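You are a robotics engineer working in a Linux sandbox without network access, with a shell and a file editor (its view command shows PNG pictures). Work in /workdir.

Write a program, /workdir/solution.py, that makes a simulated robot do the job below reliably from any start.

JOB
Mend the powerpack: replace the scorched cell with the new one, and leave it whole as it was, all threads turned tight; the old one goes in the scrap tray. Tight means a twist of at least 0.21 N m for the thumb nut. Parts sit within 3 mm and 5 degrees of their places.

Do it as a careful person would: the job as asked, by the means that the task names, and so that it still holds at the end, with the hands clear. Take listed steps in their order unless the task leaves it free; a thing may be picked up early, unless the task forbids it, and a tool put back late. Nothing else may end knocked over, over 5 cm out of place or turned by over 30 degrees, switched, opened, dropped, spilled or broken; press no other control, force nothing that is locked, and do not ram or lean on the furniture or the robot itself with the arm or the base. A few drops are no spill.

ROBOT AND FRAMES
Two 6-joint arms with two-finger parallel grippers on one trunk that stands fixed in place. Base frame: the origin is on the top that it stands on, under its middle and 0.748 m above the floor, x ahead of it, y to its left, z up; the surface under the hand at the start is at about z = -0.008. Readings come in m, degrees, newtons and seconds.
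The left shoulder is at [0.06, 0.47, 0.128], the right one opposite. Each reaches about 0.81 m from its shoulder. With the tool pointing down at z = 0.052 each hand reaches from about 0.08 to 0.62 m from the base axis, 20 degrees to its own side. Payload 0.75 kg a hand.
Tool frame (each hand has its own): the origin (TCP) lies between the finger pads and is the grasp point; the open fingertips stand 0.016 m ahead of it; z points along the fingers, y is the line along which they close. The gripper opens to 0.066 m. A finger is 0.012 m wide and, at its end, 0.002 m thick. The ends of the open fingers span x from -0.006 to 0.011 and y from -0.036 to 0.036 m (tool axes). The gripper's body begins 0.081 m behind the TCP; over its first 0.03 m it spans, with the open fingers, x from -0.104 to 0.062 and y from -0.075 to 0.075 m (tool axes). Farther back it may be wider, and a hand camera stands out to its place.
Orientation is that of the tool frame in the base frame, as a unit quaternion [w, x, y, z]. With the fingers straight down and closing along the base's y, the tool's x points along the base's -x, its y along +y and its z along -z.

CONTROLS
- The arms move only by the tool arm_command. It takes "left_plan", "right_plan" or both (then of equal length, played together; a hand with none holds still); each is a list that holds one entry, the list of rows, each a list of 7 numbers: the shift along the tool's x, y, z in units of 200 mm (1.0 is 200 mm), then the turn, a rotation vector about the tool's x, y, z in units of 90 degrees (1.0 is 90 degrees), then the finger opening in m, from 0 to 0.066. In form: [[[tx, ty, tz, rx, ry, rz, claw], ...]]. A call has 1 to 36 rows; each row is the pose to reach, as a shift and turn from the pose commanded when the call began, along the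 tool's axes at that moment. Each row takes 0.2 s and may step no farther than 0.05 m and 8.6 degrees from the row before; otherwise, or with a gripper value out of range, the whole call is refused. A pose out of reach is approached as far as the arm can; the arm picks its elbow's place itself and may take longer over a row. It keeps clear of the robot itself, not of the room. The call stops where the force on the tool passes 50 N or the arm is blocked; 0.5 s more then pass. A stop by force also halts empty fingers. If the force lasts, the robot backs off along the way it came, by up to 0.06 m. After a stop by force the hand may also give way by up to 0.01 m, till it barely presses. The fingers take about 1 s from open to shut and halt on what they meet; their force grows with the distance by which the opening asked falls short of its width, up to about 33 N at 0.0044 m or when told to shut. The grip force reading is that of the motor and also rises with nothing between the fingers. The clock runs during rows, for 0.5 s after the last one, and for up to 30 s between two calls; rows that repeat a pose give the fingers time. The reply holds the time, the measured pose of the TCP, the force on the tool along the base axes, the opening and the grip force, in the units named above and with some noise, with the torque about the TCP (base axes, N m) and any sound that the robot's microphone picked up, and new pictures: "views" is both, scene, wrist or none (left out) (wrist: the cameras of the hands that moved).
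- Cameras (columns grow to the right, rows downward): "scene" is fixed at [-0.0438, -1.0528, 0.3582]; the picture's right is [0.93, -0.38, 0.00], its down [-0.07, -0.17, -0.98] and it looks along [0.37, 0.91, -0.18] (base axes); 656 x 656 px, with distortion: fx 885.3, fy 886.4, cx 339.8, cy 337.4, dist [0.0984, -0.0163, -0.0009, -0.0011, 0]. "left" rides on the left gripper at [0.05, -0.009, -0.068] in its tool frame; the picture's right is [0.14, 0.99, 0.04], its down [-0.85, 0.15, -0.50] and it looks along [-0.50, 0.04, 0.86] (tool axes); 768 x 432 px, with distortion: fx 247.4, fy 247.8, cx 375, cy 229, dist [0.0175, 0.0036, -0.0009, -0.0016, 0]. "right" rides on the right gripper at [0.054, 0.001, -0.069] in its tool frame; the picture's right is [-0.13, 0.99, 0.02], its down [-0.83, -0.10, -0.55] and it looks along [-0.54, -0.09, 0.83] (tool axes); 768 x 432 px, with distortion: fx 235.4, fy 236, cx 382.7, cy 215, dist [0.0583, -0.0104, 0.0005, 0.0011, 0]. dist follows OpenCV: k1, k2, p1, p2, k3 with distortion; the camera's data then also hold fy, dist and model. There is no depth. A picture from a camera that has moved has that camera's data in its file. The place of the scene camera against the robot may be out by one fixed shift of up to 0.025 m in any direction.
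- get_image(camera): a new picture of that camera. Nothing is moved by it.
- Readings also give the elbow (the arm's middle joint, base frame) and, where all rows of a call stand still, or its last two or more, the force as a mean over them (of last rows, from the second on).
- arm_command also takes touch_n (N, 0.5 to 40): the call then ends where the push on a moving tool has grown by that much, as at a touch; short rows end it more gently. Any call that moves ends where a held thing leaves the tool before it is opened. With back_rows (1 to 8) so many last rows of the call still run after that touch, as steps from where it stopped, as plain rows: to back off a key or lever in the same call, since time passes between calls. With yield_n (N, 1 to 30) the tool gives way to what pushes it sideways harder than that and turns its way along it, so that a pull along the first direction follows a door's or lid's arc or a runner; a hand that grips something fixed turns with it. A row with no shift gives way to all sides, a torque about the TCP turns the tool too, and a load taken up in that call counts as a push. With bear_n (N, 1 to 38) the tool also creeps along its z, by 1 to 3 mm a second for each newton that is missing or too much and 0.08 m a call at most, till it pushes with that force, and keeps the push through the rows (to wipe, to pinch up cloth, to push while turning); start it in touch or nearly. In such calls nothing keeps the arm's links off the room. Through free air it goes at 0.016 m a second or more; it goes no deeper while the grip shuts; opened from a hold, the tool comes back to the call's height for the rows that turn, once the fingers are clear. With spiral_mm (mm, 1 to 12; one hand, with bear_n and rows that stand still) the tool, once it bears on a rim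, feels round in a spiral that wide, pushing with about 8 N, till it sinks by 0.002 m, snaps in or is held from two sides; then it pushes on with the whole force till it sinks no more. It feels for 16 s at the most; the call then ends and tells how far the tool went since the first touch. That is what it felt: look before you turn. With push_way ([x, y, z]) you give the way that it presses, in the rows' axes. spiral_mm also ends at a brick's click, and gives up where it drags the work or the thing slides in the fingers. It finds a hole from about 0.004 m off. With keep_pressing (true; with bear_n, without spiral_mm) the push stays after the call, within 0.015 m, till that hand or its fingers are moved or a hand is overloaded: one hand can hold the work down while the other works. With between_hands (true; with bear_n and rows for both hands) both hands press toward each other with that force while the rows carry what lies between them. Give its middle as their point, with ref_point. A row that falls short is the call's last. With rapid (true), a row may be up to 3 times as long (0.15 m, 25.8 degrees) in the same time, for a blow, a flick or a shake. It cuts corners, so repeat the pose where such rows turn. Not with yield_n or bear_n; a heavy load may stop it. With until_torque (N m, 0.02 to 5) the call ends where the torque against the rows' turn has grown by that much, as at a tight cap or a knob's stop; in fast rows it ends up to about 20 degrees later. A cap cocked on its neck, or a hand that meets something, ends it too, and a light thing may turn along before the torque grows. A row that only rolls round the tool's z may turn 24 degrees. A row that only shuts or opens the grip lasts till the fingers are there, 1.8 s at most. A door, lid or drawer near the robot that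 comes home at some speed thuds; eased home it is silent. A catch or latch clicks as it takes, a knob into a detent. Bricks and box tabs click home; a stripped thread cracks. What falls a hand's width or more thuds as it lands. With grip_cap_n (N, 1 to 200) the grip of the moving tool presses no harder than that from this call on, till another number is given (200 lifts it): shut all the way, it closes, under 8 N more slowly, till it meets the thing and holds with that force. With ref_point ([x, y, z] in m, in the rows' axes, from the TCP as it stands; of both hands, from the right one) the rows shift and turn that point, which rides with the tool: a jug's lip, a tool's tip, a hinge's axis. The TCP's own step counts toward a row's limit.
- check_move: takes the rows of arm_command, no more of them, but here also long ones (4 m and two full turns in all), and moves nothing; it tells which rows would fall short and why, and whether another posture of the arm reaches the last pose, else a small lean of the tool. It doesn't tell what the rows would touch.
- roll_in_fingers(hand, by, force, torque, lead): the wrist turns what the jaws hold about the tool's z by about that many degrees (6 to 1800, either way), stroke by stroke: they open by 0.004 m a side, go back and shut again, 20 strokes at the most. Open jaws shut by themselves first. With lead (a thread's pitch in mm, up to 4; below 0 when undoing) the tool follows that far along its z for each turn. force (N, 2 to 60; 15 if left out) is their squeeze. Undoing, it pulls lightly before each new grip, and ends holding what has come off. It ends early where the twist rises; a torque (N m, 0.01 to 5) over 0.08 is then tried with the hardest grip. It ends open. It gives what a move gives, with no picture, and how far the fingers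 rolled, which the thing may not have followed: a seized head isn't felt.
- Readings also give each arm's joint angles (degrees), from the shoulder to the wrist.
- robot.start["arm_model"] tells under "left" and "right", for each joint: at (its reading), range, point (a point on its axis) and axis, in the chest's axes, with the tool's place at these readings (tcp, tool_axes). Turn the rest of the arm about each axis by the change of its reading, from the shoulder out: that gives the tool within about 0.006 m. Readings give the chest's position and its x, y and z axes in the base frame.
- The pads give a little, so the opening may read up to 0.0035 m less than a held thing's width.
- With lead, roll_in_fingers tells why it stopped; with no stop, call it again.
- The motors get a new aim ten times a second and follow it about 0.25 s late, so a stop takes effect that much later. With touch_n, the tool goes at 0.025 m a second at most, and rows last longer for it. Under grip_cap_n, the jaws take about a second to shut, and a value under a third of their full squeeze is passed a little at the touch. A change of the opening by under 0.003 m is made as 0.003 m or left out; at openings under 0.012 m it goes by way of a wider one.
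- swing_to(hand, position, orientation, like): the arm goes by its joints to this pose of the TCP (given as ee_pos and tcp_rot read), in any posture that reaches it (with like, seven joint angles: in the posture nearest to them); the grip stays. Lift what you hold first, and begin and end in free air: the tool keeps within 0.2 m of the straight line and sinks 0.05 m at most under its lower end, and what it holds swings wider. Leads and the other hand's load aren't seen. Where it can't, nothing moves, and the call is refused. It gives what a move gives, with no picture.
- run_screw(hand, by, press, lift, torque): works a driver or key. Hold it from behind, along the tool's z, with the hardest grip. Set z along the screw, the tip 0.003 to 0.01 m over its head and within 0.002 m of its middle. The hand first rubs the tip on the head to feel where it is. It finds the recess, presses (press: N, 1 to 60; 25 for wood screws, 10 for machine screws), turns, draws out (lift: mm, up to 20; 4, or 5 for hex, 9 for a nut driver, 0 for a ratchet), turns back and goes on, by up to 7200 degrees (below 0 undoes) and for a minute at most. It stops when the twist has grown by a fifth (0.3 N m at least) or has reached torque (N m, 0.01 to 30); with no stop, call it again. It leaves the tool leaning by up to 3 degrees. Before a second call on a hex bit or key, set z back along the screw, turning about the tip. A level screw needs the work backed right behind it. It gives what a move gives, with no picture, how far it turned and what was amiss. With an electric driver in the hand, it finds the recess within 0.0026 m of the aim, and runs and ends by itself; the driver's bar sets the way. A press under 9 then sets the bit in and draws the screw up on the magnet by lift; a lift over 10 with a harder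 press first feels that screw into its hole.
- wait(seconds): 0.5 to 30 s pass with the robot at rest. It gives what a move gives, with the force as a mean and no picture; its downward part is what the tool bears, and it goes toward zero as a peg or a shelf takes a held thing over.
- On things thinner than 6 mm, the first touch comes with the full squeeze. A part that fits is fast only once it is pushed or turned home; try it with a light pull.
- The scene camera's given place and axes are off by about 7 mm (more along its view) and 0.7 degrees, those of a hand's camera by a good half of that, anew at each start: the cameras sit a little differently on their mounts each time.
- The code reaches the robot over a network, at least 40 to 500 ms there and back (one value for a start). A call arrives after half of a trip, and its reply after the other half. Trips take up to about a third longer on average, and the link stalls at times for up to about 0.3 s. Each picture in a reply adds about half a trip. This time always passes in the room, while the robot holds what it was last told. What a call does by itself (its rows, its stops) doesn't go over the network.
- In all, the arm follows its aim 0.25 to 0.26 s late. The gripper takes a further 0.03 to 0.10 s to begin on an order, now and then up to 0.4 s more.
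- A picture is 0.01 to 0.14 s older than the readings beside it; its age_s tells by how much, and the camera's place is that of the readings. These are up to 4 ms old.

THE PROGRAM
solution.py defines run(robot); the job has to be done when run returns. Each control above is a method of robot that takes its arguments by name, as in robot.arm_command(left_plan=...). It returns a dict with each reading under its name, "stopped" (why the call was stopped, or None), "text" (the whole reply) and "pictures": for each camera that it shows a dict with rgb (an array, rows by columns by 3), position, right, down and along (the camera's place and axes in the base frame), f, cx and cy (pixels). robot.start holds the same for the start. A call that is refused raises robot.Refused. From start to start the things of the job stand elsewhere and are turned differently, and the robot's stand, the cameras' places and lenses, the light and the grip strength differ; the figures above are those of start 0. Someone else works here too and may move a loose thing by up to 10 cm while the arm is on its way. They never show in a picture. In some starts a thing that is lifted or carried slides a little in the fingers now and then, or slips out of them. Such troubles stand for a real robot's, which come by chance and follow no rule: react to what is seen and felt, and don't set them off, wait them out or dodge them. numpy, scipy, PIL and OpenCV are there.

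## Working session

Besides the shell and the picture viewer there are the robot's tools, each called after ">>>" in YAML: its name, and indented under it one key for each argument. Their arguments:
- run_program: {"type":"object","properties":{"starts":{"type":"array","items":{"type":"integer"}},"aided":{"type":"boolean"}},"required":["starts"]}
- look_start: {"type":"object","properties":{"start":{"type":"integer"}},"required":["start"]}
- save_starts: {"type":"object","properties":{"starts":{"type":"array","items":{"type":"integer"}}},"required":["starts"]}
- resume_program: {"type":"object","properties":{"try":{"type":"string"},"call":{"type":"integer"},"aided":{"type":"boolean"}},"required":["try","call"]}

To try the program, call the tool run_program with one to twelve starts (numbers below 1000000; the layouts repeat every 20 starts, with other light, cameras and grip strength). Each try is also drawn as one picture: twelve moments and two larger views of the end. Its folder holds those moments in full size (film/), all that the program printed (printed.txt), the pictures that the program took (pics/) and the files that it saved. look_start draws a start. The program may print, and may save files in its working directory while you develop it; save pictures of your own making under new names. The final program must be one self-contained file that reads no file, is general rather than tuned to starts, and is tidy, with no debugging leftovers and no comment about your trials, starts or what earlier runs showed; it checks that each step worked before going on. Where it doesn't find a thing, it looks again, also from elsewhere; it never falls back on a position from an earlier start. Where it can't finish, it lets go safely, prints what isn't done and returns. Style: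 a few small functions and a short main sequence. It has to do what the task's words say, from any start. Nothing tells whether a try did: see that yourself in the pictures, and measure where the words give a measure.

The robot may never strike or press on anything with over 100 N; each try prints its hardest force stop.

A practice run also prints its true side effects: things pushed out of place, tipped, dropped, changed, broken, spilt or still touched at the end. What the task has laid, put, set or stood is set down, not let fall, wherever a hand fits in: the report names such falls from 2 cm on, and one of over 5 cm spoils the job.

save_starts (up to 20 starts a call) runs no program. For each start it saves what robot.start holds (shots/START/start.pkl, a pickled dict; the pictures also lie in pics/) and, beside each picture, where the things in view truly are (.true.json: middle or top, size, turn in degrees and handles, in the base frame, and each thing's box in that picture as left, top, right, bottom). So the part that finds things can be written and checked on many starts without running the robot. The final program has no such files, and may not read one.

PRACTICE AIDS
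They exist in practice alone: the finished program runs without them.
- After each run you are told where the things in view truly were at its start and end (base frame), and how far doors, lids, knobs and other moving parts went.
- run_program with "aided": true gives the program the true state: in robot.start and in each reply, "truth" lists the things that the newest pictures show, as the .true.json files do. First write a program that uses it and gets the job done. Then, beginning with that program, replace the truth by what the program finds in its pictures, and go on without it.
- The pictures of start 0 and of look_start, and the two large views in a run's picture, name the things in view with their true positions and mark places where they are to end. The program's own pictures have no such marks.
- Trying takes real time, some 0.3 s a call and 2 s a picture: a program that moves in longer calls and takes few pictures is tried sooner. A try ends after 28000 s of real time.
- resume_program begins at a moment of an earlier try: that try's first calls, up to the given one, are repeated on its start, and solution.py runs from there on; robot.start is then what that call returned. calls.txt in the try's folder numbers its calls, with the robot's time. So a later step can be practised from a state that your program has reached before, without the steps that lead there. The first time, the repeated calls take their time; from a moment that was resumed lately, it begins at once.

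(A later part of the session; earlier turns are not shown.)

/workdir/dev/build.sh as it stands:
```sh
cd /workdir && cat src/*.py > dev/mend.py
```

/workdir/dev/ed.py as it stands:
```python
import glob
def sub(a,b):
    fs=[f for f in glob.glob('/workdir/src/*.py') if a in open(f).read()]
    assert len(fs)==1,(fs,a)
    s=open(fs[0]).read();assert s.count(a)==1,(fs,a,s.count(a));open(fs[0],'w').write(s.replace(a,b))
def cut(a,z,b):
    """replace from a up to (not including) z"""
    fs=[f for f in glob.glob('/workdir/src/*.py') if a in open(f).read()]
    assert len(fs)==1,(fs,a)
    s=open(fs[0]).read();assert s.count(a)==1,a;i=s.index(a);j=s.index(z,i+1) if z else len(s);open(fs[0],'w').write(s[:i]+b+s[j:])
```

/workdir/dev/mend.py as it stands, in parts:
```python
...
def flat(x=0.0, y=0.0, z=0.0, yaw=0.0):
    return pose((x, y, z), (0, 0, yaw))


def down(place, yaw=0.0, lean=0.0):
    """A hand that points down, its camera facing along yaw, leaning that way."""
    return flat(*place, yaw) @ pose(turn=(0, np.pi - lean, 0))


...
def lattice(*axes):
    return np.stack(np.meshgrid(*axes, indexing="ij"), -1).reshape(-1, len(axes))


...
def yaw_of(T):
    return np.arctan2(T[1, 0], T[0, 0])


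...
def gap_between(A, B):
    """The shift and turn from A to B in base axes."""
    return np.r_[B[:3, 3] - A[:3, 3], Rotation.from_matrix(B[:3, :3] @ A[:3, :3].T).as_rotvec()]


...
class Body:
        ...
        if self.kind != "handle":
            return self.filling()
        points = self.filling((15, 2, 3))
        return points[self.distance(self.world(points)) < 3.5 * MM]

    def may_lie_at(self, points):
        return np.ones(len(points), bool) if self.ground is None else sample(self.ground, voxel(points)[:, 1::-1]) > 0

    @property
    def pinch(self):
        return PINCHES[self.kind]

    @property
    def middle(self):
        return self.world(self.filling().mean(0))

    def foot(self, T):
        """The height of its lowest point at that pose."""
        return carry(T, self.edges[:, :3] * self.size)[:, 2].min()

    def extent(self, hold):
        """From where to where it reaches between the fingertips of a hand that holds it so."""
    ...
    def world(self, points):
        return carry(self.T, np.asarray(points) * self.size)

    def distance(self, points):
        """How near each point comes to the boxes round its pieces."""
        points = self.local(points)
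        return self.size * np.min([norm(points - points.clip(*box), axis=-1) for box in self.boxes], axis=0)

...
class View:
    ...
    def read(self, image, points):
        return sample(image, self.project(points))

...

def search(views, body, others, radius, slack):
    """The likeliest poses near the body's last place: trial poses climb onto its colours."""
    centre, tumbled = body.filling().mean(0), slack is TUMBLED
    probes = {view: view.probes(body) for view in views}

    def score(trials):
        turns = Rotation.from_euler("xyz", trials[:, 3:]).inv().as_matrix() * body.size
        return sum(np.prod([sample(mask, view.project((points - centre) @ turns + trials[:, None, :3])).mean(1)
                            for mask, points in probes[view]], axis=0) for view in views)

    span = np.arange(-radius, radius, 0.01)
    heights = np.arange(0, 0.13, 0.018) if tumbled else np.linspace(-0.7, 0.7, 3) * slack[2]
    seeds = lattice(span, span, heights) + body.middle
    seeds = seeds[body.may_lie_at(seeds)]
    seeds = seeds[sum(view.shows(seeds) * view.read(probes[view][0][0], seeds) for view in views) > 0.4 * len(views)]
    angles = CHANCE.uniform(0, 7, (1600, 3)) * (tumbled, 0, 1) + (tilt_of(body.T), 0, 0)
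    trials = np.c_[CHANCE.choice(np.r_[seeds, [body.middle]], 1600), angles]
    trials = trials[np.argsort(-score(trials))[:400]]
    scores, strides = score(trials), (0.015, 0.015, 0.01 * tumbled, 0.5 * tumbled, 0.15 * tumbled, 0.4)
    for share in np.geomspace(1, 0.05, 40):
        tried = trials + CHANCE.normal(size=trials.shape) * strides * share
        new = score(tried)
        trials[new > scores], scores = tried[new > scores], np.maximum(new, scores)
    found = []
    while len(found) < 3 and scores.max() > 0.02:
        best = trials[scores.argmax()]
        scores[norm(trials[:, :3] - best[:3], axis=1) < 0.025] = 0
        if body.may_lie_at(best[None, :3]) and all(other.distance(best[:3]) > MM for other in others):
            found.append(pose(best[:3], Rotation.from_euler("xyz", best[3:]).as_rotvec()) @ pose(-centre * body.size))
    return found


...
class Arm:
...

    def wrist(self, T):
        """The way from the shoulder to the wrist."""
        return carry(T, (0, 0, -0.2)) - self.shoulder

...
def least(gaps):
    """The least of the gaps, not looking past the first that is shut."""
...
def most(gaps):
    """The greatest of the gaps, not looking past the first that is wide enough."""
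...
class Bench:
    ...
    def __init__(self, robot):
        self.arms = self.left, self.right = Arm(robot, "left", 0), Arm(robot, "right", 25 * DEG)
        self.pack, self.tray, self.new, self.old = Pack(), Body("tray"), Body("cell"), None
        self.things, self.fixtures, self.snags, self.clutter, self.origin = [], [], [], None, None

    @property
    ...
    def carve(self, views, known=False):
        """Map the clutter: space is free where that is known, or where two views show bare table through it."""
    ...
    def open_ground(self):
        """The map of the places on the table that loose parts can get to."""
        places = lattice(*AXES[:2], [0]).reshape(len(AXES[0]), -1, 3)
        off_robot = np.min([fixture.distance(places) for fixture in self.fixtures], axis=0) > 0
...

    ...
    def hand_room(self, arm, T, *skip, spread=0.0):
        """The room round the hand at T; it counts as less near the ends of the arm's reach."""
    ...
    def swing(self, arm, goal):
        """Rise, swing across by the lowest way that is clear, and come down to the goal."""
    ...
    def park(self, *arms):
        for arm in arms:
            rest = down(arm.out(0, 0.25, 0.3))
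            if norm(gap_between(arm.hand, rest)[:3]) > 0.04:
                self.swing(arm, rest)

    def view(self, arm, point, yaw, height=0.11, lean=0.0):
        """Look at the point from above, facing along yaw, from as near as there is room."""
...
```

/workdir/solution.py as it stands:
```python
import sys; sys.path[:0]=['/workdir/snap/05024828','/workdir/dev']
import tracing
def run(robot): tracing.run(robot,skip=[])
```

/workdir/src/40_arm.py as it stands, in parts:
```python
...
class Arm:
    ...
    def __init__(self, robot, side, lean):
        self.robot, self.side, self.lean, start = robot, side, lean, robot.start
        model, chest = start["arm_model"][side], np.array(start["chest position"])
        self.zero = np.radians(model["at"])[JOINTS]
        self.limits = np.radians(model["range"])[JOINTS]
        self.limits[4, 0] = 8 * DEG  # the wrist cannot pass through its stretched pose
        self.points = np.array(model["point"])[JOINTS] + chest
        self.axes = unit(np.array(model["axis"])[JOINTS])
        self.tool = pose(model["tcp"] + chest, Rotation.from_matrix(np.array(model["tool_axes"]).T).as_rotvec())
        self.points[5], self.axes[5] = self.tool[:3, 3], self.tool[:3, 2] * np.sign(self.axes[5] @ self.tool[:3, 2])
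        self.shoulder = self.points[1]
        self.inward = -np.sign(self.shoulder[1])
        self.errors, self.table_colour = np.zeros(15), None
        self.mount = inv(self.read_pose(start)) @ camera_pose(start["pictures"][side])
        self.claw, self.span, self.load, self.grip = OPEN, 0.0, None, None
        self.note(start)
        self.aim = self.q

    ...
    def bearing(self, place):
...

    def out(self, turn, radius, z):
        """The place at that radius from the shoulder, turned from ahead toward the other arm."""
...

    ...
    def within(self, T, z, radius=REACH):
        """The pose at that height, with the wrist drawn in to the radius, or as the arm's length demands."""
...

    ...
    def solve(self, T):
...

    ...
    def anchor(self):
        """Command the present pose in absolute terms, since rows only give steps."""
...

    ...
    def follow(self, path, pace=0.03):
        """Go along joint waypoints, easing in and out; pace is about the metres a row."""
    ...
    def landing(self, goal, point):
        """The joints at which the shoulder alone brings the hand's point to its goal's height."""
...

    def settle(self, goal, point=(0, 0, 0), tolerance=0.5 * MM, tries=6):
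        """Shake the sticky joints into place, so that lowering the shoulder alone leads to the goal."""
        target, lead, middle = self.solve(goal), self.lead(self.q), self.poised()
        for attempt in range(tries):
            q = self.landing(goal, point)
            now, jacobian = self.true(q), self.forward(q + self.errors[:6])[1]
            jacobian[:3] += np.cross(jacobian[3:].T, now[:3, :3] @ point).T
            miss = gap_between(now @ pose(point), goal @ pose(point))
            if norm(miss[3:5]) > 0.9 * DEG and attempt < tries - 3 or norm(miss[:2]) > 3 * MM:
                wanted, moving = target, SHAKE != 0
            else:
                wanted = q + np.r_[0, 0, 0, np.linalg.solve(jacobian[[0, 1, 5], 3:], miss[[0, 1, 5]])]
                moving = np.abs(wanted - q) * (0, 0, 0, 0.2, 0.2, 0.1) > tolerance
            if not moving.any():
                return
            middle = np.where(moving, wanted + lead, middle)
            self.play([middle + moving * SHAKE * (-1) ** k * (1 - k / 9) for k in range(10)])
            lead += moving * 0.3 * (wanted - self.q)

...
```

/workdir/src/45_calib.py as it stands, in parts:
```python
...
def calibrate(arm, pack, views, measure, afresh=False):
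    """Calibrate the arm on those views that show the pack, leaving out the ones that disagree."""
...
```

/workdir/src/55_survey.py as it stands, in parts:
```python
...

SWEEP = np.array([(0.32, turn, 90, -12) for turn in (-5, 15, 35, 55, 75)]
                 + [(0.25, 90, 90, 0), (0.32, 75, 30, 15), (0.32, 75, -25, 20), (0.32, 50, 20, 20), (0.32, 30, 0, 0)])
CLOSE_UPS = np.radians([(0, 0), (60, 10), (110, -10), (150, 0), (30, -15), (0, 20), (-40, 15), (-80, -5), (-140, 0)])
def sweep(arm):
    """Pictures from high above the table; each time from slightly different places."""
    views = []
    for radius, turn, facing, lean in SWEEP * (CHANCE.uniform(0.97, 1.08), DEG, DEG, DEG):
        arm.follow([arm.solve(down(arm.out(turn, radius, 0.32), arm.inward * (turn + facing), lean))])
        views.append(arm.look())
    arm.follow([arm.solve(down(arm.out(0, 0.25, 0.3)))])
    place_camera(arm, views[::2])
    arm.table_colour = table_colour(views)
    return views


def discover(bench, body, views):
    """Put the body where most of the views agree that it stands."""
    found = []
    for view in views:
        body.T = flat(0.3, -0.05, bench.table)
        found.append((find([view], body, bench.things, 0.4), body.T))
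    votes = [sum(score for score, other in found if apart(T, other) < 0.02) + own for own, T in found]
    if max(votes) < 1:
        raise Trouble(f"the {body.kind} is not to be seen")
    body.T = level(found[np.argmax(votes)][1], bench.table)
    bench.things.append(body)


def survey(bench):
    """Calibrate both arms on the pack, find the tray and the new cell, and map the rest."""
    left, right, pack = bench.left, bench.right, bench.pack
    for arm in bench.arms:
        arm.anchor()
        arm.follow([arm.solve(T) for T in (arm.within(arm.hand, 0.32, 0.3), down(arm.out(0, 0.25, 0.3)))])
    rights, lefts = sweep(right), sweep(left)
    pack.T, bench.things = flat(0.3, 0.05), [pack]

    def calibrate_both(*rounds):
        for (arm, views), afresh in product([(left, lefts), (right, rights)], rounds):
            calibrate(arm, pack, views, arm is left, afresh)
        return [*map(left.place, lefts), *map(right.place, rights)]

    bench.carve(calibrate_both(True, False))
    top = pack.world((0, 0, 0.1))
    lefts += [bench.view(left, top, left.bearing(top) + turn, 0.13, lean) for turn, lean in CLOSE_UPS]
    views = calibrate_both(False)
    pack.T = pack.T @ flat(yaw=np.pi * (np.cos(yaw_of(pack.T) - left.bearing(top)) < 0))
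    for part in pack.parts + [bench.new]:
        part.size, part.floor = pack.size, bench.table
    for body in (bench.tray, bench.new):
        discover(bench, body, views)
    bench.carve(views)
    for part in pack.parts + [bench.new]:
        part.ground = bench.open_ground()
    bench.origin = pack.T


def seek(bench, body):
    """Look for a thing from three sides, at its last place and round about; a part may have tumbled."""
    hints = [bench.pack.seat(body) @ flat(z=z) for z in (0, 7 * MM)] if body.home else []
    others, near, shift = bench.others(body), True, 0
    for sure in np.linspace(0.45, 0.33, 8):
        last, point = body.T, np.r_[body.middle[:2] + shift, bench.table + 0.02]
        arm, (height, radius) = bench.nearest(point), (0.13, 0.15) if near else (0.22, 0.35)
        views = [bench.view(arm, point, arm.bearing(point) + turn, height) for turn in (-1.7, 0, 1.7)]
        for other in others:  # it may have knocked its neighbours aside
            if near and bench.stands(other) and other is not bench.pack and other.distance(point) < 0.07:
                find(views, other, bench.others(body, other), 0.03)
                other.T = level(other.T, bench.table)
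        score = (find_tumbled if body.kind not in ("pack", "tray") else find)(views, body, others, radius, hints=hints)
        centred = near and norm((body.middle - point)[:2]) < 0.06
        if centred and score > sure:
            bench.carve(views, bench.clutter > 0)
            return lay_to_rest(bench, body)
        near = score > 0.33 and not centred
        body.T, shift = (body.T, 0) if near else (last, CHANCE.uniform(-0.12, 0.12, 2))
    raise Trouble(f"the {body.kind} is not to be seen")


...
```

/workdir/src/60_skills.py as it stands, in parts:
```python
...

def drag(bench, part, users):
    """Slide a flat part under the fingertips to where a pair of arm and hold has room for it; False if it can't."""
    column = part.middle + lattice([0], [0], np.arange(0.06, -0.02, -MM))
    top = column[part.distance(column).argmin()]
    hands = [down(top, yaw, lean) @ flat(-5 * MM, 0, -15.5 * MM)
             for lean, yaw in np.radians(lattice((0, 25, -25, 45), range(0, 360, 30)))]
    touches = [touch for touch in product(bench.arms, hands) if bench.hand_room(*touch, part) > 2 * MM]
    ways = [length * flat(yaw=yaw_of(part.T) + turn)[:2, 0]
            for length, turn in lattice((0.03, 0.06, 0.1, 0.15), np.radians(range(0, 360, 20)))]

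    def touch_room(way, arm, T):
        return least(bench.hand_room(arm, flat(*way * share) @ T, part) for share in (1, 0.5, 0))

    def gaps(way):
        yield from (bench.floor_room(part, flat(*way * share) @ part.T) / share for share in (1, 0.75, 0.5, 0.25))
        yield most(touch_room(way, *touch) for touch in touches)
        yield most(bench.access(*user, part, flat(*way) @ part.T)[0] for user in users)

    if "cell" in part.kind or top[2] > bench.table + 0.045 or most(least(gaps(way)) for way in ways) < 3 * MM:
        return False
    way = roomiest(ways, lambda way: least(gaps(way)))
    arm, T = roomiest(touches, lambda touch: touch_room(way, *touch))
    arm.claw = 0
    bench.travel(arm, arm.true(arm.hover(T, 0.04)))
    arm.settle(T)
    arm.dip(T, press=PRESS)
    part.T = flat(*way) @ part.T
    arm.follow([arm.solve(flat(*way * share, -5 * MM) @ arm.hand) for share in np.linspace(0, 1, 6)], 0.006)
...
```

```bash
cd /workdir; cat dev/go.sh dev/dry.sh; cat dev/tracing.py; cat dev/sum.py
```

```text
# go.sh [RUN STEP] [stop] : write the dev solution; env SKIP=list of steps to skip
sh /workdir/dev/build.sh; cd /workdir; S=/workdir/snap/$(date +%d%H%M%S); mkdir -p $S; cp dev/mend.py dev/tracing.py $S
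A=""; if [ -n "$2" ]; then D=$(basename $(ls -d runs/$1* | head -1)); A=",resume=('$D',$2)"; [ -n "$3" ] && A="$A,stop=$3"; grep "STEP $2 " runs/$D/log.txt; fi
printf "import sys; sys.path[:0]=['$S','/workdir/dev']\nimport tracing\ndef run(robot): tracing.run(robot$A,skip=[$SKIP])\n" > solution.py
export OMP_NUM_THREADS=1 OPENBLAS_NUM_THREADS=1; cd /workdir/dev; sh build.sh; (python dry.py "range(0,20,2)" "$@" > /tmp/d1 2>&1 & python dry.py "range(1,20,2)" "$@" >/tmp/d2 2>&1; wait); cat /tmp/d1 /tmp/d2 | sort -u | sort -n | tr -s ' '
"""dev only: tracing wrapper round mend"""
import mend,pickle,numpy as np,cv2,os,time,functools,sys
from rec import Rec
from sv import draw
np.set_printoptions(precision=1,suppress=True,linewidth=250)
U=np.repeat([1e-3,np.pi/180],3);R=None;depth=[0]
def fmt(x):
    if isinstance(x,np.ndarray):return str(mend.twist(x)/U if x[2,2]>0 else np.r_[x[:3,3]*1e3,np.degrees(np.arctan2(-x[0,1],x[1,1]))]) if x.shape==(4,4) else str(x) if x.ndim==1 else '..'
    if isinstance(x,mend.Body):return x.kind
    if isinstance(x,mend.Arm):return x.side
    if isinstance(x,(float,np.floating)):return f'{x:.3f}'
    return str(x) if isinstance(x,(int,str,bool,np.bool_)) else ''
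class Abort(Exception):pass
NT=[0,5]
def log(*a):R.log(' '*depth[0],*a)
def hook(owner,name,after=None,before=True):
    f=getattr(owner,name,None)
    if f is None:return
    @functools.wraps(f)
    def g(*a,**k):
        if before:log('>',name,*map(fmt,a),f't{R.t:.0f}')
        depth[0]+=1
        try:r=f(*a,**k)
        except mend.Trouble as e:
            if not hasattr(e,'told'):
                log('TROUBLE in',name,e);e.told=1
            raise
        finally:depth[0]-=1
        if after:
            s=after(r,*a,**k)
            if s:log(name,s)
        return r
    setattr(owner,name,g)
NAMES={'pack':'base','old cell':'scorch','tray':'tray','nut':'nut'}
def truth(b):
    ts=[t for t in R.truth_now if NAMES.get(b.kind,b.kind) in t['name']]
    if not ts:return ''
    t=min(ts,key=lambda t:np.linalg.norm(t['centre'][:2]-b.middle[:2]))
    return f"err{(np.r_[b.middle[:2],b.foot(b.T)]-np.r_[t['centre'][:2],t['foot_top_z'][0]])*1e3} tilt{t['tilt']}"
def install(robot):
    global R
    R=Rec(robot);os.makedirs('ov',exist_ok=True);quiet=[0]
    look=mend.Arm.look
    def look2(a):
        v=look(a);v.n=R.npic;v.truth=R.truth_now
        pickle.dump(dict(table=v.table,T=v.T,q=v.q,gap=v.gap,hand=a.hand,side=a.side,truth=v.truth,pic={k:x for k,x in v.picture.items() if k!='rgb'},png=cv2.imencode('.png',v.picture['rgb'])[1]),open(f'ov/{v.n}.pkl','wb'));return v
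    mend.Arm.look=look2
    match=mend.match
    def match2(vs,b,guesses,others,*a,**k):
        T0=b.T;s=match(vs,b,guesses,others,*a,**k)
        if k.get('strict') is False:return s
        for v in vs:
            if not hasattr(v,'im'):v.im=v.picture['rgb'].copy()
            if s or not quiet[0]:
                draw(v.im,v,b,(0,255,0) if s else (255,0,255),others);cv2.imwrite(f'ov/{v.n}.jpg',v.im[:,:,::-1],[1,92])
            if not quiet[0]:
                with open(f'ov/{v.n}.pkl','ab') as f:pickle.dump((b,T0,guesses,others,a,k,s),f)
        if not quiet[0]:
            log('match',b.kind,f'{s:.2f} c{b.kind!="stud" and v.colour_share(b,others):.2f}','d',mend.twist(np.linalg.inv(T0)@b.T)/U,truth(b),f'mytilt{mend.tilt_of(b.T)/U[3]:.0f}'*(len(vs)>1))
        return s
    mend.match=match2
    for n in('calibrate','discover'):
        def mk(f):
            def g(*a,**k):
                quiet[0]=1
                try:return f(*a,**k)
                finally:quiet[0]=0
            return g
        setattr(mend,n,mk(getattr(mend,n)))
    hook(mend,'adjust',lambda r,a,p,s,m:f'{a.side} {r}',False)
    hook(mend,'calibrate',lambda r,a,p,*k:f'{a.errors[:6]/U[3]} {a.errors[6:12]*1e3} {a.errors[12:]/U[3]} s{p.size:.3f} {fmt(p.T)} {truth(p)} '+str([round(t["size"][0]/.22,3) for t in R.truth_now if 'base' in t['name']]),False)
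    hook(mend,'discover',lambda r,B,b,v:f'{b.kind} {fmt(b.T)}',False)
    hook(mend,'place_camera',lambda r,a,v:f'{a.mount[:3,3]*1e3} given {(np.linalg.inv(a.read_pose(R.start))@mend.camera_pose(R.start["pictures"][a.side]))[:3,3]*1e3}',False)
    err=lambda r,a,G,p=(0,0,0),*x,**k:f'{mend.gap_between(G@mend.pose(p),a.hand@mend.pose(p))/U} lag{(a.aim-a.q)[1]/U[3]:.2f}'
    hook(mend.Arm,'dip',err,False);hook(mend.Arm,'slide',err,False);hook(mend.Arm,'haul',err,False)
    def st(r,a,G,p=(0,0,0),*x,**k):return str(mend.gap_between(G@mend.pose(p),a.true(a.landing(G,p))@mend.pose(p))/U)
    hook(mend.Arm,'settle',st,False)
    hook(mend.Arm,'wiggle',lambda r,a:fmt(a.hand),False)
    hook(mend.Arm,'set_claw',lambda r,a,o:not o and f'gap {a.gap}',False)
    hook(mend.Bench,'spot',lambda r,*a:fmt(r),False)
    def cl(r,a,*x):
        G=a.grip@mend.flat(z=a.load.pinch.height*a.load.size/1e3);return f'x{G[0,3]*1e3:.1f} z{G[2,3]*1e3:.1f} pitch{G[0,2]/U[3]:.1f}'
    hook(mend,'check_load',cl,False)
    hook(mend,'find_scorched',lambda r,*a:str(r.home),False)
    hook(mend,'stroke',lambda r,a,n,t,*x,**k:f'{t/U[3]:.0f} tq {r} free {n.free/U[3]:.0f} {fmt(a.hand)} gap {a.gap} lag{(a.aim-a.q)[[1,5]]/U[3]}',False)
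    hook(mend,'twist_home',lambda r,a,*x,**k:f'{r} {a.reply["left_wrist_torque"]} {fmt(a.hand)} gap {a.gap} lag{(a.aim-a.q)/U[3]}',False)
    for n in('seek','lay_aside','locate','grasp','lay','enter','lift','set_down'):hook(mend,n)
    return R
def run(robot,resume=None,stop=99,skip=()):
    R=install(robot);att=mend.attempt;k=[-1];first=0
    if resume:
        first=resume[1];R.n,R.npic,bench=pickle.load(open(f'/workdir/runs/{resume[0]}/state{first}.pkl','rb'))
        for a in bench.arms:a.robot=R
        for b in bench.things+bench.pack.parts+bench.fixtures:
            b.stack(b.parts) if b.kind=='pack' else b.shape(mend.SHAPES[b.kind])
            if b.floor>-1:b.floor=bench.table
        bench.snags=[];bench.clutter=np.pad(bench.clutter,((0,0),(0,len(mend.AXES[1])-bench.clutter.shape[1]),(0,0)),mode='edge')
        for b in bench.things+bench.pack.parts:
            if b.floor>-1:b.ground=bench.open_ground()
        B=mend.Bench;init=B.__init__;B.__init__=lambda s,r:s.__dict__.update(bench.__dict__)
    def attempt(bench,step,*a):
        k[0]+=1;NT[0]=0
        if k[0]<first or k[0] in skip:return True
        for x in bench.arms:x.robot=None
        if bench.clutter is not None:bench.clutter=bench.clutter.astype('float32')
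        pickle.dump((R.n,R.npic,bench),open(f'state{k[0]}.pkl','wb'))
        for x in bench.arms:x.robot=R
        if k[0]>=stop:return True
        log('=== STEP',k[0],step.__name__,*map(fmt,a),f't{R.t:.0f} cpu{time.process_time():.0f}');return att(bench,step,*a)
    mend.attempt=attempt
    def say(*a):
        print(*a);log('SAID',*a);NT[0]+=1
        if NT[0]>NT[1]-2*(k[0]==0):raise Abort
    mend.print=say
    try:mend.run(R)
    except Abort:print('dev abort')
    log('END',f't{R.t:.0f} cpu{time.process_time():.0f}')
# sum.py RUN : a short account of a traced run
import sys,glob,re
for pat in sys.argv[1:]:
  for d in sorted(glob.glob(f'/workdir/runs/{pat}*')):
    L=open(d+'/log.txt').read().split('\n');print('##',d[14:]);steps=[]
    for l in L:
        if '=== STEP' in l:steps.append([l])
        elif steps:steps[-1].append(l)
    for S in steps:
        T='\n'.join(S);h=re.sub(r'\s+',' ',S[0].replace('=== STEP','')).split(' cpu')[0]
        sc={}
        for k,s in re.findall(r'match ([a-z ]+) (\d\.\d\d)',T):sc[k]=min(sc.get(k,9),float(s))
        low={k:s for k,s in sc.items() if s<{'pack':.62,'stud':.6}.get(k,.55)}
        tq=re.findall(r'stroke (-?\d+) tq (\S+) free (\S+)',T);o=[]
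        if low:o.append(f'LOW{low}')
        if tq:o.append('tq '+' '.join(t[1] for t in (tq[-4:] if tq[0][0][0]=='-' else [t for t in tq if t[0]=='22']))+(f' free{tq[-1][2]} max{max([0]+[float(t[1]) for t in tq[:-4]])}' if tq[0][0][0]=='-' else ''))
        if '> enter' in T:
            E=T.split('> enter')[-1].split('slide')[0].split('stroke')[0];n=E.count('dip');w=E.count('wiggle')
            if n>1 or w:o.append(f'pecks{n} wig{w}')
        cl=re.findall(r'check_load x(\S+) z(\S+) pitch(\S+)',T)
        if cl:
            z=[float(c[1]) for c in cl];x=[float(c[0]) for c in cl];p=[float(c[2]) for c in cl]
            if max(z)>11 or min(z)<5.5 or max(x)-min(x)>3:o.append(f'x{min(x)}..{max(x)} z{min(z)}..{max(z)} p{min(p)}..{max(p)}')
        o+=[re.sub(r'\s+SAID [a-z ]*:','',l) for l in S if 'SAID' in l]
        if T.count('> seek'):o.append(f'seek{T.count("> seek")}')
        if 'leant' in T:o.append('LEANT')
        if o:print(h,*o)
    print(L[-2][:80])
```

```bash
cd /workdir/dev; python - <<'E'
from ed import *
sub('''        for attempt in range(tries):
            q = self.landing(goal, point)''','''        for done in range(tries):
            q = self.landing(goal, point)''')
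sub("and attempt < tries - 3","and done < tries - 3")
sub('''def search(views, body, others, radius, slack):
    """The likeliest''','''def climb(trials, score, strides):
    """Improve the best of the trials by ever shorter random steps; returns them with their scores."""
    trials = trials[np.argsort(-score(trials))[:400]]
    scores = score(trials)
    for share in np.geomspace(1, 0.05, 40):
        tried = trials + CHANCE.normal(size=trials.shape) * strides * share
        new = score(tried)
        trials[new > scores], scores = tried[new > scores], np.maximum(new, scores)
    return trials, scores


def search(views, body, others, radius, slack):
    """The likeliest''')
sub('''    trials = trials[np.argsort(-score(trials))[:400]]
    scores, strides = score(trials), (0.015, 0.015, 0.01 * tumbled, 0.5 * tumbled, 0.15 * tumbled, 0.4)
    for share in np.geomspace(1, 0.05, 40):
        tried = trials + CHANCE.normal(size=trials.shape) * strides * share
        new = score(tried)
        trials[new > scores], scores = tried[new > scores], np.maximum(new, scores)
    found = []
''','''    trials, scores = climb(trials, score, (0.015, 0.015, 0.01 * tumbled, 0.5 * tumbled, 0.15 * tumbled, 0.4))
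    found = []
''')
sub('''def drag(bench, part, users):
    """Slide a flat part under the fingertips to where a pair of arm and hold has room for it; False if it can't."""
    column = part.middle + lattice([0], [0], np.arange(0.06, -0.02, -MM))
    top = column[part.distance(column).argmin()]
    hands = [down(top, yaw, lean) @ flat(-5 * MM, 0, -15.5 * MM)
             for lean, yaw in np.radians(lattice((0, 25, -25, 45), range(0, 360, 30)))]
    touches = [touch for touch in product(bench.arms, hands) if bench.hand_room(*touch, part) > 2 * MM]
''','''def touches_on(bench, part):
    """The pairs of arm and pose with room to set the fingertips on top of a part that lies flat."""
    column = part.middle + lattice([0], [0], np.arange(0.06, -0.02, -MM))
    top = column[part.distance(column).argmin()]
    if "cell" in part.kind or top[2] > bench.table + 0.045:
        return []
    hands = [down(top, yaw, lean) @ flat(-5 * MM, 0, -15.5 * MM)
             for lean, yaw in np.radians(lattice((0, 25, -25, 45), range(0, 360, 30)))]
    return [touch for touch in product(bench.arms, hands) if bench.hand_room(*touch, part) > 2 * MM]


def drag(bench, part, users):
    """Slide a flat part under the fingertips to where a pair of arm and hold has room for it; False if it can't."""
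    touches = touches_on(bench, part)
''')
sub('''    if "cell" in part.kind or top[2] > bench.table + 0.045 or most(least(gaps(way)) for way in ways) < 3 * MM:
''','''    if not touches or most(least(gaps(way)) for way in ways) < 3 * MM:
''')
cut('def survey(bench):','def seek(bench, body):','''def calibrate_arms(bench):
    """Look over the table and round the pack, and calibrate both arms on the pack; returns the views."""
    left, right, pack = bench.left, bench.right, bench.pack
    rights, lefts = sweep(right), sweep(left)
    pack.T, bench.things = flat(y=0.05) @ MID_TABLE, [pack]

    def calibrate_both(*rounds):
        for (arm, views), afresh in product([(left, lefts), (right, rights)], rounds):
            calibrate(arm, pack, views, arm is left, afresh)
        return [*map(left.place, lefts), *map(right.place, rights)]

    bench.carve(calibrate_both(True, False))
    top = pack.world((0, 0, 0.1))
    lefts += [bench.view(left, top, left.bearing(top) + turn, 0.13, lean) for turn, lean in CLOSE_UPS]
    views = calibrate_both(False)
    pack.T = pack.T @ flat(yaw=np.pi * (np.cos(yaw_of(pack.T) - left.bearing(top)) < 0))
    return views


def survey(bench):
    """Find the pack, the tray and the new cell, and map the rest."""
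    for arm in bench.arms:
        arm.anchor()
        arm.follow([arm.solve(arm.within(arm.hand, 0.32, 0.3)), arm.solve(arm.rest)])
    views, parts = calibrate_arms(bench), bench.pack.parts + [bench.new]
    for part in parts:
        part.size, part.floor = bench.pack.size, bench.table
    for body in (bench.tray, bench.new):
        discover(bench, body, views)
    bench.carve(views)
    for part in parts:
        part.ground = bench.open_ground()
    bench.origin = bench.pack.T


''')
sub("body.T = flat(0.3, -0.05, bench.table)","body.T = flat(0, -0.05, bench.table) @ MID_TABLE")
sub("SWEEP = np.array(","MID_TABLE = flat(0.3)  # things are first sought all round here\nSWEEP = np.array(")
sub("    arm.follow([arm.solve(down(arm.out(0, 0.25, 0.3)))])\n","    arm.follow([arm.solve(arm.rest)])\n")
sub('''            rest = down(arm.out(0, 0.25, 0.3))
            if norm(gap_between(arm.hand, rest)[:3]) > 0.04:
                self.swing(arm, rest)
''','''            if norm(gap_between(arm.hand, arm.rest)[:3]) > 0.04:
                self.swing(arm, arm.rest)
''')
sub('''        self.inward = -np.sign(self.shoulder[1])
''','''        self.inward = -np.sign(self.shoulder[1])
        self.rest = down(self.out(0, 0.25, 0.3))
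''')
sub('''        self.things, self.fixtures, self.snags, self.clutter, self.origin = [], [], [], None, None
''','''        self.things, self.fixtures, self.snags, self.origin = [], [], [], None
        self.clutter = AXES[2][None, None] - 0.25  # the room at each voxel; till it is mapped, only high above
''')
E
cd ..; grep -n "def cut" -A8 dev/ed.py; tail -c 100 src/40_arm.py | cat -A | tail -4; head -3 src/45_calib.py | cat -A;  tail -3 src/60_skills.py | cat -A; grep -n "def seek" -B6 -A3 src/55_survey.py
```

```text
6:def cut(a,z,b):
7-    """replace from a up to (not including) z"""
8-    fs=[f for f in glob.glob('/workdir/src/*.py') if a in open(f).read()]
9-    assert len(fs)==1,(fs,a)
10-    s=open(fs[0]).read();assert s.count(a)==1,a;i=s.index(a);j=s.index(z,i+1) if z else len(s);open(fs[0],'w').write(s[:i]+b+s[j:])
            start, end = end, end + missing$
$
$
$
# ---------------------------------------------------------------- calibration$
$
DOUBTS = np.r_[np.array([2, 1, 1.5, 3, 3, 3]) * DEG, np.array([3, 3, 3, 1.2, 0.5, 0.5]) * MM, [0.3 * DEG] * 3,$
    if arm.claw == 0:$
        let_go(arm)$
$
63-    bench.carve(views)
64-    for part in parts:
65-        part.ground = bench.open_ground()
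66-    bench.origin = bench.pack.T
67-
68-
69:def seek(bench, body):
70-    """Look for a thing from three sides, at its last place and round about; a part may have tumbled."""
71-    hints = [bench.pack.seat(body) @ flat(z=z) for z in (0, 7 * MM)] if body.home else []
72-    others, near, shift = bench.others(body), True, 0
```

```bash
cd /workdir; sed -i '1{/^$/d}' src/45_calib.py; echo >> src/60_skills.py; sh dev/build.sh; grep -n -B3 '^# -----' dev/mend.py | head -70; cd dev; export OMP_NUM_THREADS=1 OPENBLAS_NUM_THREADS=1; (timeout 500 python dry.py "[0,4,8]" "[2]" 0.12 0.03 > /tmp/d1 2>&1 & timeout 500 python dry.py "[1,5,9]" "[2]" 0.12 0.03 > /tmp/d2 2>&1; wait); cat /tmp/d1 /tmp/d2 | cut -c1-300
```

```text
33-    """A motion was cut short."""
34-
35-
36:# ---------------------------------------------------------------- geometry
--
106-    return A @ pose(step[:3], step[3:])
107-
108-
109:# ---------------------------------------------------------------- shapes
--
350-        return in_line and low and norm(gap[:2]) < 5 * MM and tilt_of(part.T) < 12 * DEG
351-
352-
353:# ---------------------------------------------------------------- vision
--
592-    return [T] + [T @ flat(x * spread, y * spread) for x, y in product(ENDS, ENDS)]
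593-
594-
595:# ---------------------------------------------------------------- arms
--
842-
843-
844-
845:# ---------------------------------------------------------------- calibration
--
908-    raise Trouble(f"the {arm.side} camera does not see the pack")
909-
910-
911:# ---------------------------------------------------------------- the bench
--
1145-        return arm.look()
1146-
1147-
1148:# ---------------------------------------------------------------- finding things
--
1290-    raise Trouble("no scorched cell is to be seen")
1291-
1292-
1293:# ---------------------------------------------------------------- handling
--
1649-        let_go(arm)
1650-
1651-
1652:# ---------------------------------------------------------------- the job
Traceback (most recent call last):
  File "/workdir/dev/dry.py", line 104, in go
    try:M.run(None)
        ~~~~~^^^^^^
  File "/workdir/dev/mend.py", line 1769, in run
    while steps and attempt(bench, *steps[0]):
                    ~~~~~~~^^^^^^^^^^^^^^^^^^
  File "/workdir/dev/dry.py", line 95, in attempt
    W.step=title(step,*p);return step is M.survey or att(B,step,*p)
                                                     ~~~^^^^^^^^^^^
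  File "/workdir/dev/mend.py", line 1750, in attempt
    step(bench, *parts)
    ~~~~^^^^^^^^^^^^^^^
  File "/workdir/dev/mend.py", line 1688, in bring_pack_into_reach
    slide_pack(bench, work_place(bench))
    ~~~~~~~~~~^^^^^^^^^^^^^^^^^^^^^^^^^^
  File "/workdir/dev/mend.py", line 1676, in slide_pack
    locate(bench, arm, pack)
    ~~~~~~^^^^^^^^^^^^^^^^^^
  File "/workdir/dev/mend.py", line 1265, in locate
    views = [bench.view(arm, top, yaw_of(bench.access(arm, hold_on(body, arm.lean), body, last)[1]))]
             ~~~~~~~~~~^^^^^^^^^^^^^^^^^^^^^^^^^^^^^^^^^^^^^^^^^^^^^^^^^^^^^^^^^^^^^^^^^^^^^^^^^^^^^
  File "/workdir/dev/mend.py", line 1142, in view
    self.travel(arm, roomiest(map(detour, *DETOURS.T), room))
    ~~~~~~~~~~~^^^^^^^^^^^^^^^^^^^^^^^^^^^^^^^^^^^^^^^^^^^^^^
  File "/workdir/dev/mend.py", line 1098, in travel
    self.park(*(other for other in self.arms if other is not arm))
    ~~~~~~~~~^^^^^^^^^^^^^^^^^^^^^^^^^^^^^^^^^^^^^^^^^^^^^^^^^^^^^
  File "/workdir/dev/mend.py", line 1129, in park
    if norm(gap_between(arm.hand, arm.rest)[:3]) > 0.04:
                                  ^^^^^^^^
AttributeError: 'Arm' object has no attribute 'rest'. Did you mean: 'rests'?
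0 2 ok 0s rows 0 looks 0 drags 0 least 1000 [] 0 
Traceback (most recent call last):
  File "/workdir/dev/dry.py", line 104, in go
    try:M.run(None)
        ~~~~~^^^^^^
  File "/workdir/dev/mend.py", line 1769, in run
    while steps and attempt(bench, *steps[0]):
                    ~~~~~~~^^^^^^^^^^^^^^^^^^
  File "/workdir/dev/dry.py", line 95, in attempt
    W.step=title(step,*p);return step is M.survey or att(B,step,*p)
                                                     ~~~^^^^^^^^^^^
  File "/workdir/dev/mend.py", line 1750, in attempt
    step(bench, *parts)
    ~~~~^^^^^^^^^^^^^^^
  File "/workdir/dev/mend.py", line 1688, in bring_pack_into_reach
    slide_pack(bench, work_place(bench))
    ~~~~~~~~~~^^^^^^^^^^^^^^^^^^^^^^^^^^
  File "/workdir/dev/mend.py", line 1676, in slide_pack
    locate(bench, arm, pack)
    ~~~~~~^^^^^^^^^^^^^^^^^^
  File "/workdir/dev/mend.py", line 1265, in locate
    views = [bench.view(arm, top, yaw_of(bench.access(arm, hold_on(body, arm.lean), body, last)[1]))]
             ~~~~~~~~~~^^^^^^^^^^^^^^^^^^^^^^^^^^^^^^^^^^^^^^^^^^^^^^^^^^^^^^^^^^^^^^^^^^^^^^^^^^^^^
  File "/workdir/dev/mend.py", line 1142, in view
    self.travel(arm, roomiest(map(detour, *DETOURS.T), room))
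    ~~~~~~~~~~~^^^^^^^^^^^^^^^^^^^^^^^^^^^^^^^^^^^^^^^^^^^^^^
  File "/workdir/dev/mend.py", line 1098, in travel
    self.park(*(other for other in self.arms if other is not arm))
    ~~~~~~~~~^^^^^^^^^^^^^^^^^^^^^^^^^^^^^^^^^^^^^^^^^^^^^^^^^^^^^
  File "/workdir/dev/mend.py", line 1129, in park
    if norm(gap_between(arm.hand, arm.rest)[:3]) > 0.04:
                                  ^^^^^^^^
AttributeError: 'Arm' object has no attribute 'rest'. Did you mean: 'rests'?
4 2 ok 0s rows 0 looks 0 drags 0 least 1000 [] 0 
Traceback (most recent call last):
  File "/workdir/dev/dry.py", line 104, in go
    try:M.run(None)
        ~~~~~^^^^^^
  File "/workdir/dev/mend.py", line 1769, in run
    while steps and attempt(bench, *steps[0]):
                    ~~~~~~~^^^^^^^^^^^^^^^^^^
  File "/workdir/dev/dry.py", line 95, in attempt
    W.step=title(step,*p);return step is M.survey or att(B,step,*p)
                                                     ~~~^^^^^^^^^^^
  File "/workdir/dev/mend.py", line 1750, in attempt
    step(bench, *parts)
    ~~~~^^^^^^^^^^^^^^^
  File "/workdir/dev/mend.py", line 1688, in bring_pack_into_reach
    slide_pack(bench, work_place(bench))
    ~~~~~~~~~~^^^^^^^^^^^^^^^^^^^^^^^^^^
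  File "/workdir/dev/mend.py", line 1676, in slide_pack
    locate(bench, arm, pack)
    ~~~~~~^^^^^^^^^^^^^^^^^^
  File "/workdir/dev/mend.py", line 1265, in locate
    views = [bench.view(arm, top, yaw_of(bench.access(arm, hold_on(body, arm.lean), body, last)[1]))]
             ~~~~~~~~~~^^^^^^^^^^^^^^^^^^^^^^^^^^^^^^^^^^^^^^^^^^^^^^^^^^^^^^^^^^^^^^^^^^^^^^^^^^^^^
  File "/workdir/dev/mend.py", line 1142, in view
    self.travel(arm, roomiest(map(detour, *DETOURS.T), room))
    ~~~~~~~~~~~^^^^^^^^^^^^^^^^^^^^^^^^^^^^^^^^^^^^^^^^^^^^^^
  File "/workdir/dev/mend.py", line 1098, in travel
    self.park(*(other for other in self.arms if other is not arm))
    ~~~~~~~~~^^^^^^^^^^^^^^^^^^^^^^^^^^^^^^^^^^^^^^^^^^^^^^^^^^^^^
  File "/workdir/dev/mend.py", line 1129, in park
    if norm(gap_between(arm.hand, arm.rest)[:3]) > 0.04:
                                  ^^^^^^^^
AttributeError: 'Arm' object has no attribute 'rest'. Did you mean: 'rests'?
8 2 ok 0s rows 0 looks 0 drags 0 least 1000 [] 0 
Traceback (most recent call last):
  File "/workdir/dev/dry.py", line 104, in go
    try:M.run(None)
        ~~~~~^^^^^^
  File "/workdir/dev/mend.py", line 1769, in run
    while steps and attempt(bench, *steps[0]):
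                    ~~~~~~~^^^^^^^^^^^^^^^^^^
  File "/workdir/dev/dry.py", line 95, in attempt
    W.step=title(step,*p);return step is M.survey or att(B,step,*p)
                                                     ~~~^^^^^^^^^^^
  File "/workdir/dev/mend.py", line 1750, in attempt
    step(bench, *parts)
    ~~~~^^^^^^^^^^^^^^^
  File "/workdir/dev/mend.py", line 1688, in bring_pack_into_reach
    slide_pack(bench, work_place(bench))
    ~~~~~~~~~~^^^^^^^^^^^^^^^^^^^^^^^^^^
  File "/workdir/dev/mend.py", line 1676, in slide_pack
    locate(bench, arm, pack)
    ~~~~~~^^^^^^^^^^^^^^^^^^
  File "/workdir/dev/mend.py", line 1265, in locate
    views = [bench.view(arm, top, yaw_of(bench.access(arm, hold_on(body, arm.lean), body, last)[1]))]
             ~~~~~~~~~~^^^^^^^^^^^^^^^^^^^^^^^^^^^^^^^^^^^^^^^^^^^^^^^^^^^^^^^^^^^^^^^^^^^^^^^^^^^^^
  File "/workdir/dev/mend.py", line 1142, in view
    self.travel(arm, roomiest(map(detour, *DETOURS.T), room))
    ~~~~~~~~~~~^^^^^^^^^^^^^^^^^^^^^^^^^^^^^^^^^^^^^^^^^^^^^^
  File "/workdir/dev/mend.py", line 1098, in travel
    self.park(*(other for other in self.arms if other is not arm))
    ~~~~~~~~~^^^^^^^^^^^^^^^^^^^^^^^^^^^^^^^^^^^^^^^^^^^^^^^^^^^^^
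  File "/workdir/dev/mend.py", line 1129, in park
    if norm(gap_between(arm.hand, arm.rest)[:3]) > 0.04:
                                  ^^^^^^^^
AttributeError: 'Arm' object has no attribute 'rest'. Did you mean: 'rests'?
1 2 ok 0s rows 0 looks 0 drags 0 least 1000 [] 0 
Traceback (most recent call last):
  File "/workdir/dev/dry.py", line 104, in go
    try:M.run(None)
        ~~~~~^^^^^^
  File "/workdir/dev/mend.py", line 1769, in run
    while steps and attempt(bench, *steps[0]):
                    ~~~~~~~^^^^^^^^^^^^^^^^^^
  File "/workdir/dev/dry.py", line 95, in attempt
    W.step=title(step,*p);return step is M.survey or att(B,step,*p)
                                                     ~~~^^^^^^^^^^^
  File "/workdir/dev/mend.py", line 1750, in attempt
    step(bench, *parts)
    ~~~~^^^^^^^^^^^^^^^
  File "/workdir/dev/mend.py", line 1688, in bring_pack_into_reach
    slide_pack(bench, work_place(bench))
    ~~~~~~~~~~^^^^^^^^^^^^^^^^^^^^^^^^^^
  File "/workdir/dev/mend.py", line 1676, in slide_pack
    locate(bench, arm, pack)
    ~~~~~~^^^^^^^^^^^^^^^^^^
  File "/workdir/dev/mend.py", line 1265, in locate
    views = [bench.view(arm, top, yaw_of(bench.access(arm, hold_on(body, arm.lean), body, last)[1]))]
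             ~~~~~~~~~~^^^^^^^^^^^^^^^^^^^^^^^^^^^^^^^^^^^^^^^^^^^^^^^^^^^^^^^^^^^^^^^^^^^^^^^^^^^^^
  File "/workdir/dev/mend.py", line 1142, in view
    self.travel(arm, roomiest(map(detour, *DETOURS.T), room))
    ~~~~~~~~~~~^^^^^^^^^^^^^^^^^^^^^^^^^^^^^^^^^^^^^^^^^^^^^^
  File "/workdir/dev/mend.py", line 1098, in travel
    self.park(*(other for other in self.arms if other is not arm))
    ~~~~~~~~~^^^^^^^^^^^^^^^^^^^^^^^^^^^^^^^^^^^^^^^^^^^^^^^^^^^^^
  File "/workdir/dev/mend.py", line 1129, in park
    if norm(gap_between(arm.hand, arm.rest)[:3]) > 0.04:
                                  ^^^^^^^^
AttributeError: 'Arm' object has no attribute 'rest'. Did you mean: 'rests'?
5 2 ok 0s rows 0 looks 0 drags 0 least 1000 [] 0 
Traceback (most recent call last):
  File "/workdir/dev/dry.py", line 104, in go
    try:M.run(None)
        ~~~~~^^^^^^
  File "/workdir/dev/mend.py", line 1769, in run
    while steps and attempt(bench, *steps[0]):
                    ~~~~~~~^^^^^^^^^^^^^^^^^^
  File "/workdir/dev/dry.py", line 95, in attempt
    W.step=title(step,*p);return step is M.survey or att(B,step,*p)
                                                     ~~~^^^^^^^^^^^
  File "/workdir/dev/mend.py", line 1750, in attempt
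    step(bench, *parts)
    ~~~~^^^^^^^^^^^^^^^
  File "/workdir/dev/mend.py", line 1688, in bring_pack_into_reach
    slide_pack(bench, work_place(bench))
    ~~~~~~~~~~^^^^^^^^^^^^^^^^^^^^^^^^^^
  File "/workdir/dev/mend.py", line 1676, in slide_pack
    locate(bench, arm, pack)
    ~~~~~~^^^^^^^^^^^^^^^^^^
  File "/workdir/dev/mend.py", line 1265, in locate
    views = [bench.view(arm, top, yaw_of(bench.access(arm, hold_on(body, arm.lean), body, last)[1]))]
             ~~~~~~~~~~^^^^^^^^^^^^^^^^^^^^^^^^^^^^^^^^^^^^^^^^^^^^^^^^^^^^^^^^^^^^^^^^^^^^^^^^^^^^^
  File "/workdir/dev/mend.py", line 1142, in view
    self.travel(arm, roomiest(map(detour, *DETOURS.T), room))
    ~~~~~~~~~~~^^^^^^^^^^^^^^^^^^^^^^^^^^^^^^^^^^^^^^^^^^^^^^
  File "/workdir/dev/mend.py", line 1098, in travel
    self.park(*(other for other in self.arms if other is not arm))
    ~~~~~~~~~^^^^^^^^^^^^^^^^^^^^^^^^^^^^^^^^^^^^^^^^^^^^^^^^^^^^^
  File "/workdir/dev/mend.py", line 1129, in park
    if norm(gap_between(arm.hand, arm.rest)[:3]) > 0.04:
                                  ^^^^^^^^
AttributeError: 'Arm' object has no attribute 'rest'. Did you mean: 'rests'?
9 2 ok 1s rows 0 looks 0 drags 0 least 1000 [] 0 
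```

```bash
cd /workdir; grep -n "\.rest\b" src/*.py; cd dev; python - <<'E'
from ed import *
import re,glob
sub('''        self.rest = down(self.out(0, 0.25, 0.3))
''','')
sub('''    def wrist(self, T):
''','''    @property
    def parked(self):
        return down(self.out(0, 0.25, 0.3))

    def wrist(self, T):
''')
for f in glob.glob('/workdir/src/*.py'):
    s=open(f).read();t=re.sub(r'arm\.rest\b','arm.parked',s)
    if '70_job' not in f: t=t.strip('\n')+'\n\n\n'
    if t!=s: open(f,'w').write(t)
E
sh build.sh; python - <<'E'
import re
s=open('/workdir/dev/mend.py').read()
print([s[m.start()-40:m.start()+60] for m in re.finditer(r'\n\n\n\n',s)], max(map(len,s.split('\n'))), s.count('arm.parked'))
E
export OMP_NUM_THREADS=1 OPENBLAS_NUM_THREADS=1; (timeout 500 python dry.py "[0,4,8]" "[2]" 0.12 0.03 > /tmp/d1 2>&1 & timeout 500 python dry.py "[1,5,9]" "[2]" 0.12 0.03 > /tmp/d2 2>&1; wait); cat /tmp/d1 /tmp/d2 | cut -c1-300 | head -50
```

```text
src/40_arm.py:27:        self.rest = down(self.out(0, 0.25, 0.3))
src/50_bench.py:219:            if norm(gap_between(arm.hand, arm.rest)[:3]) > 0.04:
src/50_bench.py:220:                self.swing(arm, arm.rest)
src/55_survey.py:15:    arm.follow([arm.solve(arm.rest)])
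src/55_survey.py:57:        arm.follow([arm.solve(arm.within(arm.hand, 0.32, 0.3)), arm.solve(arm.rest)])
[] 120 4
0 2 ok 28s rows 2137 looks 100 drags 0 least -5 scrap old cell right [ 309. -475.  310.] [] 0 
4 2 ok 18s rows 1847 looks 103 drags 0 least 2 put on handle left [300. 226.  90.] [] 2 
8 2 ok 30s rows 2222 looks 96 drags 0 least 0 fit new cell right [ 310. -470.  300.] [] 0 
1 2 FAIL 30s rows 1197 looks 50 drags 1 least 3 take off nut left [158. 160.  89.] ['take off pad: there is no room for the hand @take_off>fetch>roomiest', 'take off pad: there is no room for the hand @take_off>fetch>roomiest'] 3 [('pad', 90, array([129.,  19.]))]
5 2 ok 43s rows 2700 looks 117 drags 2 least -5 bring pack into reach left [392. 121. 236.] [] 2 
9 2 FAIL 9s rows 639 looks 25 drags 0 least 8 take off hood left [319.  87.  97.] ['take off board: there is no room for the hand @take_off>fetch>roomiest', 'take off board: there is no room for the hand @take_off>fetch>roomiest'] 1 [('board', 90, array([353., 100.]))]
```

```bash
cd /workdir; sh dev/go.sh; cat solution.py; df -h /workdir | tail -1; du -sh runs
```

```text
import sys; sys.path[:0]=['/workdir/snap/05040732','/workdir/dev']
import tracing
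def run(robot): tracing.run(robot,skip=[])
/dev/vda        252G   17G   65G  21% /
15G	runs
```

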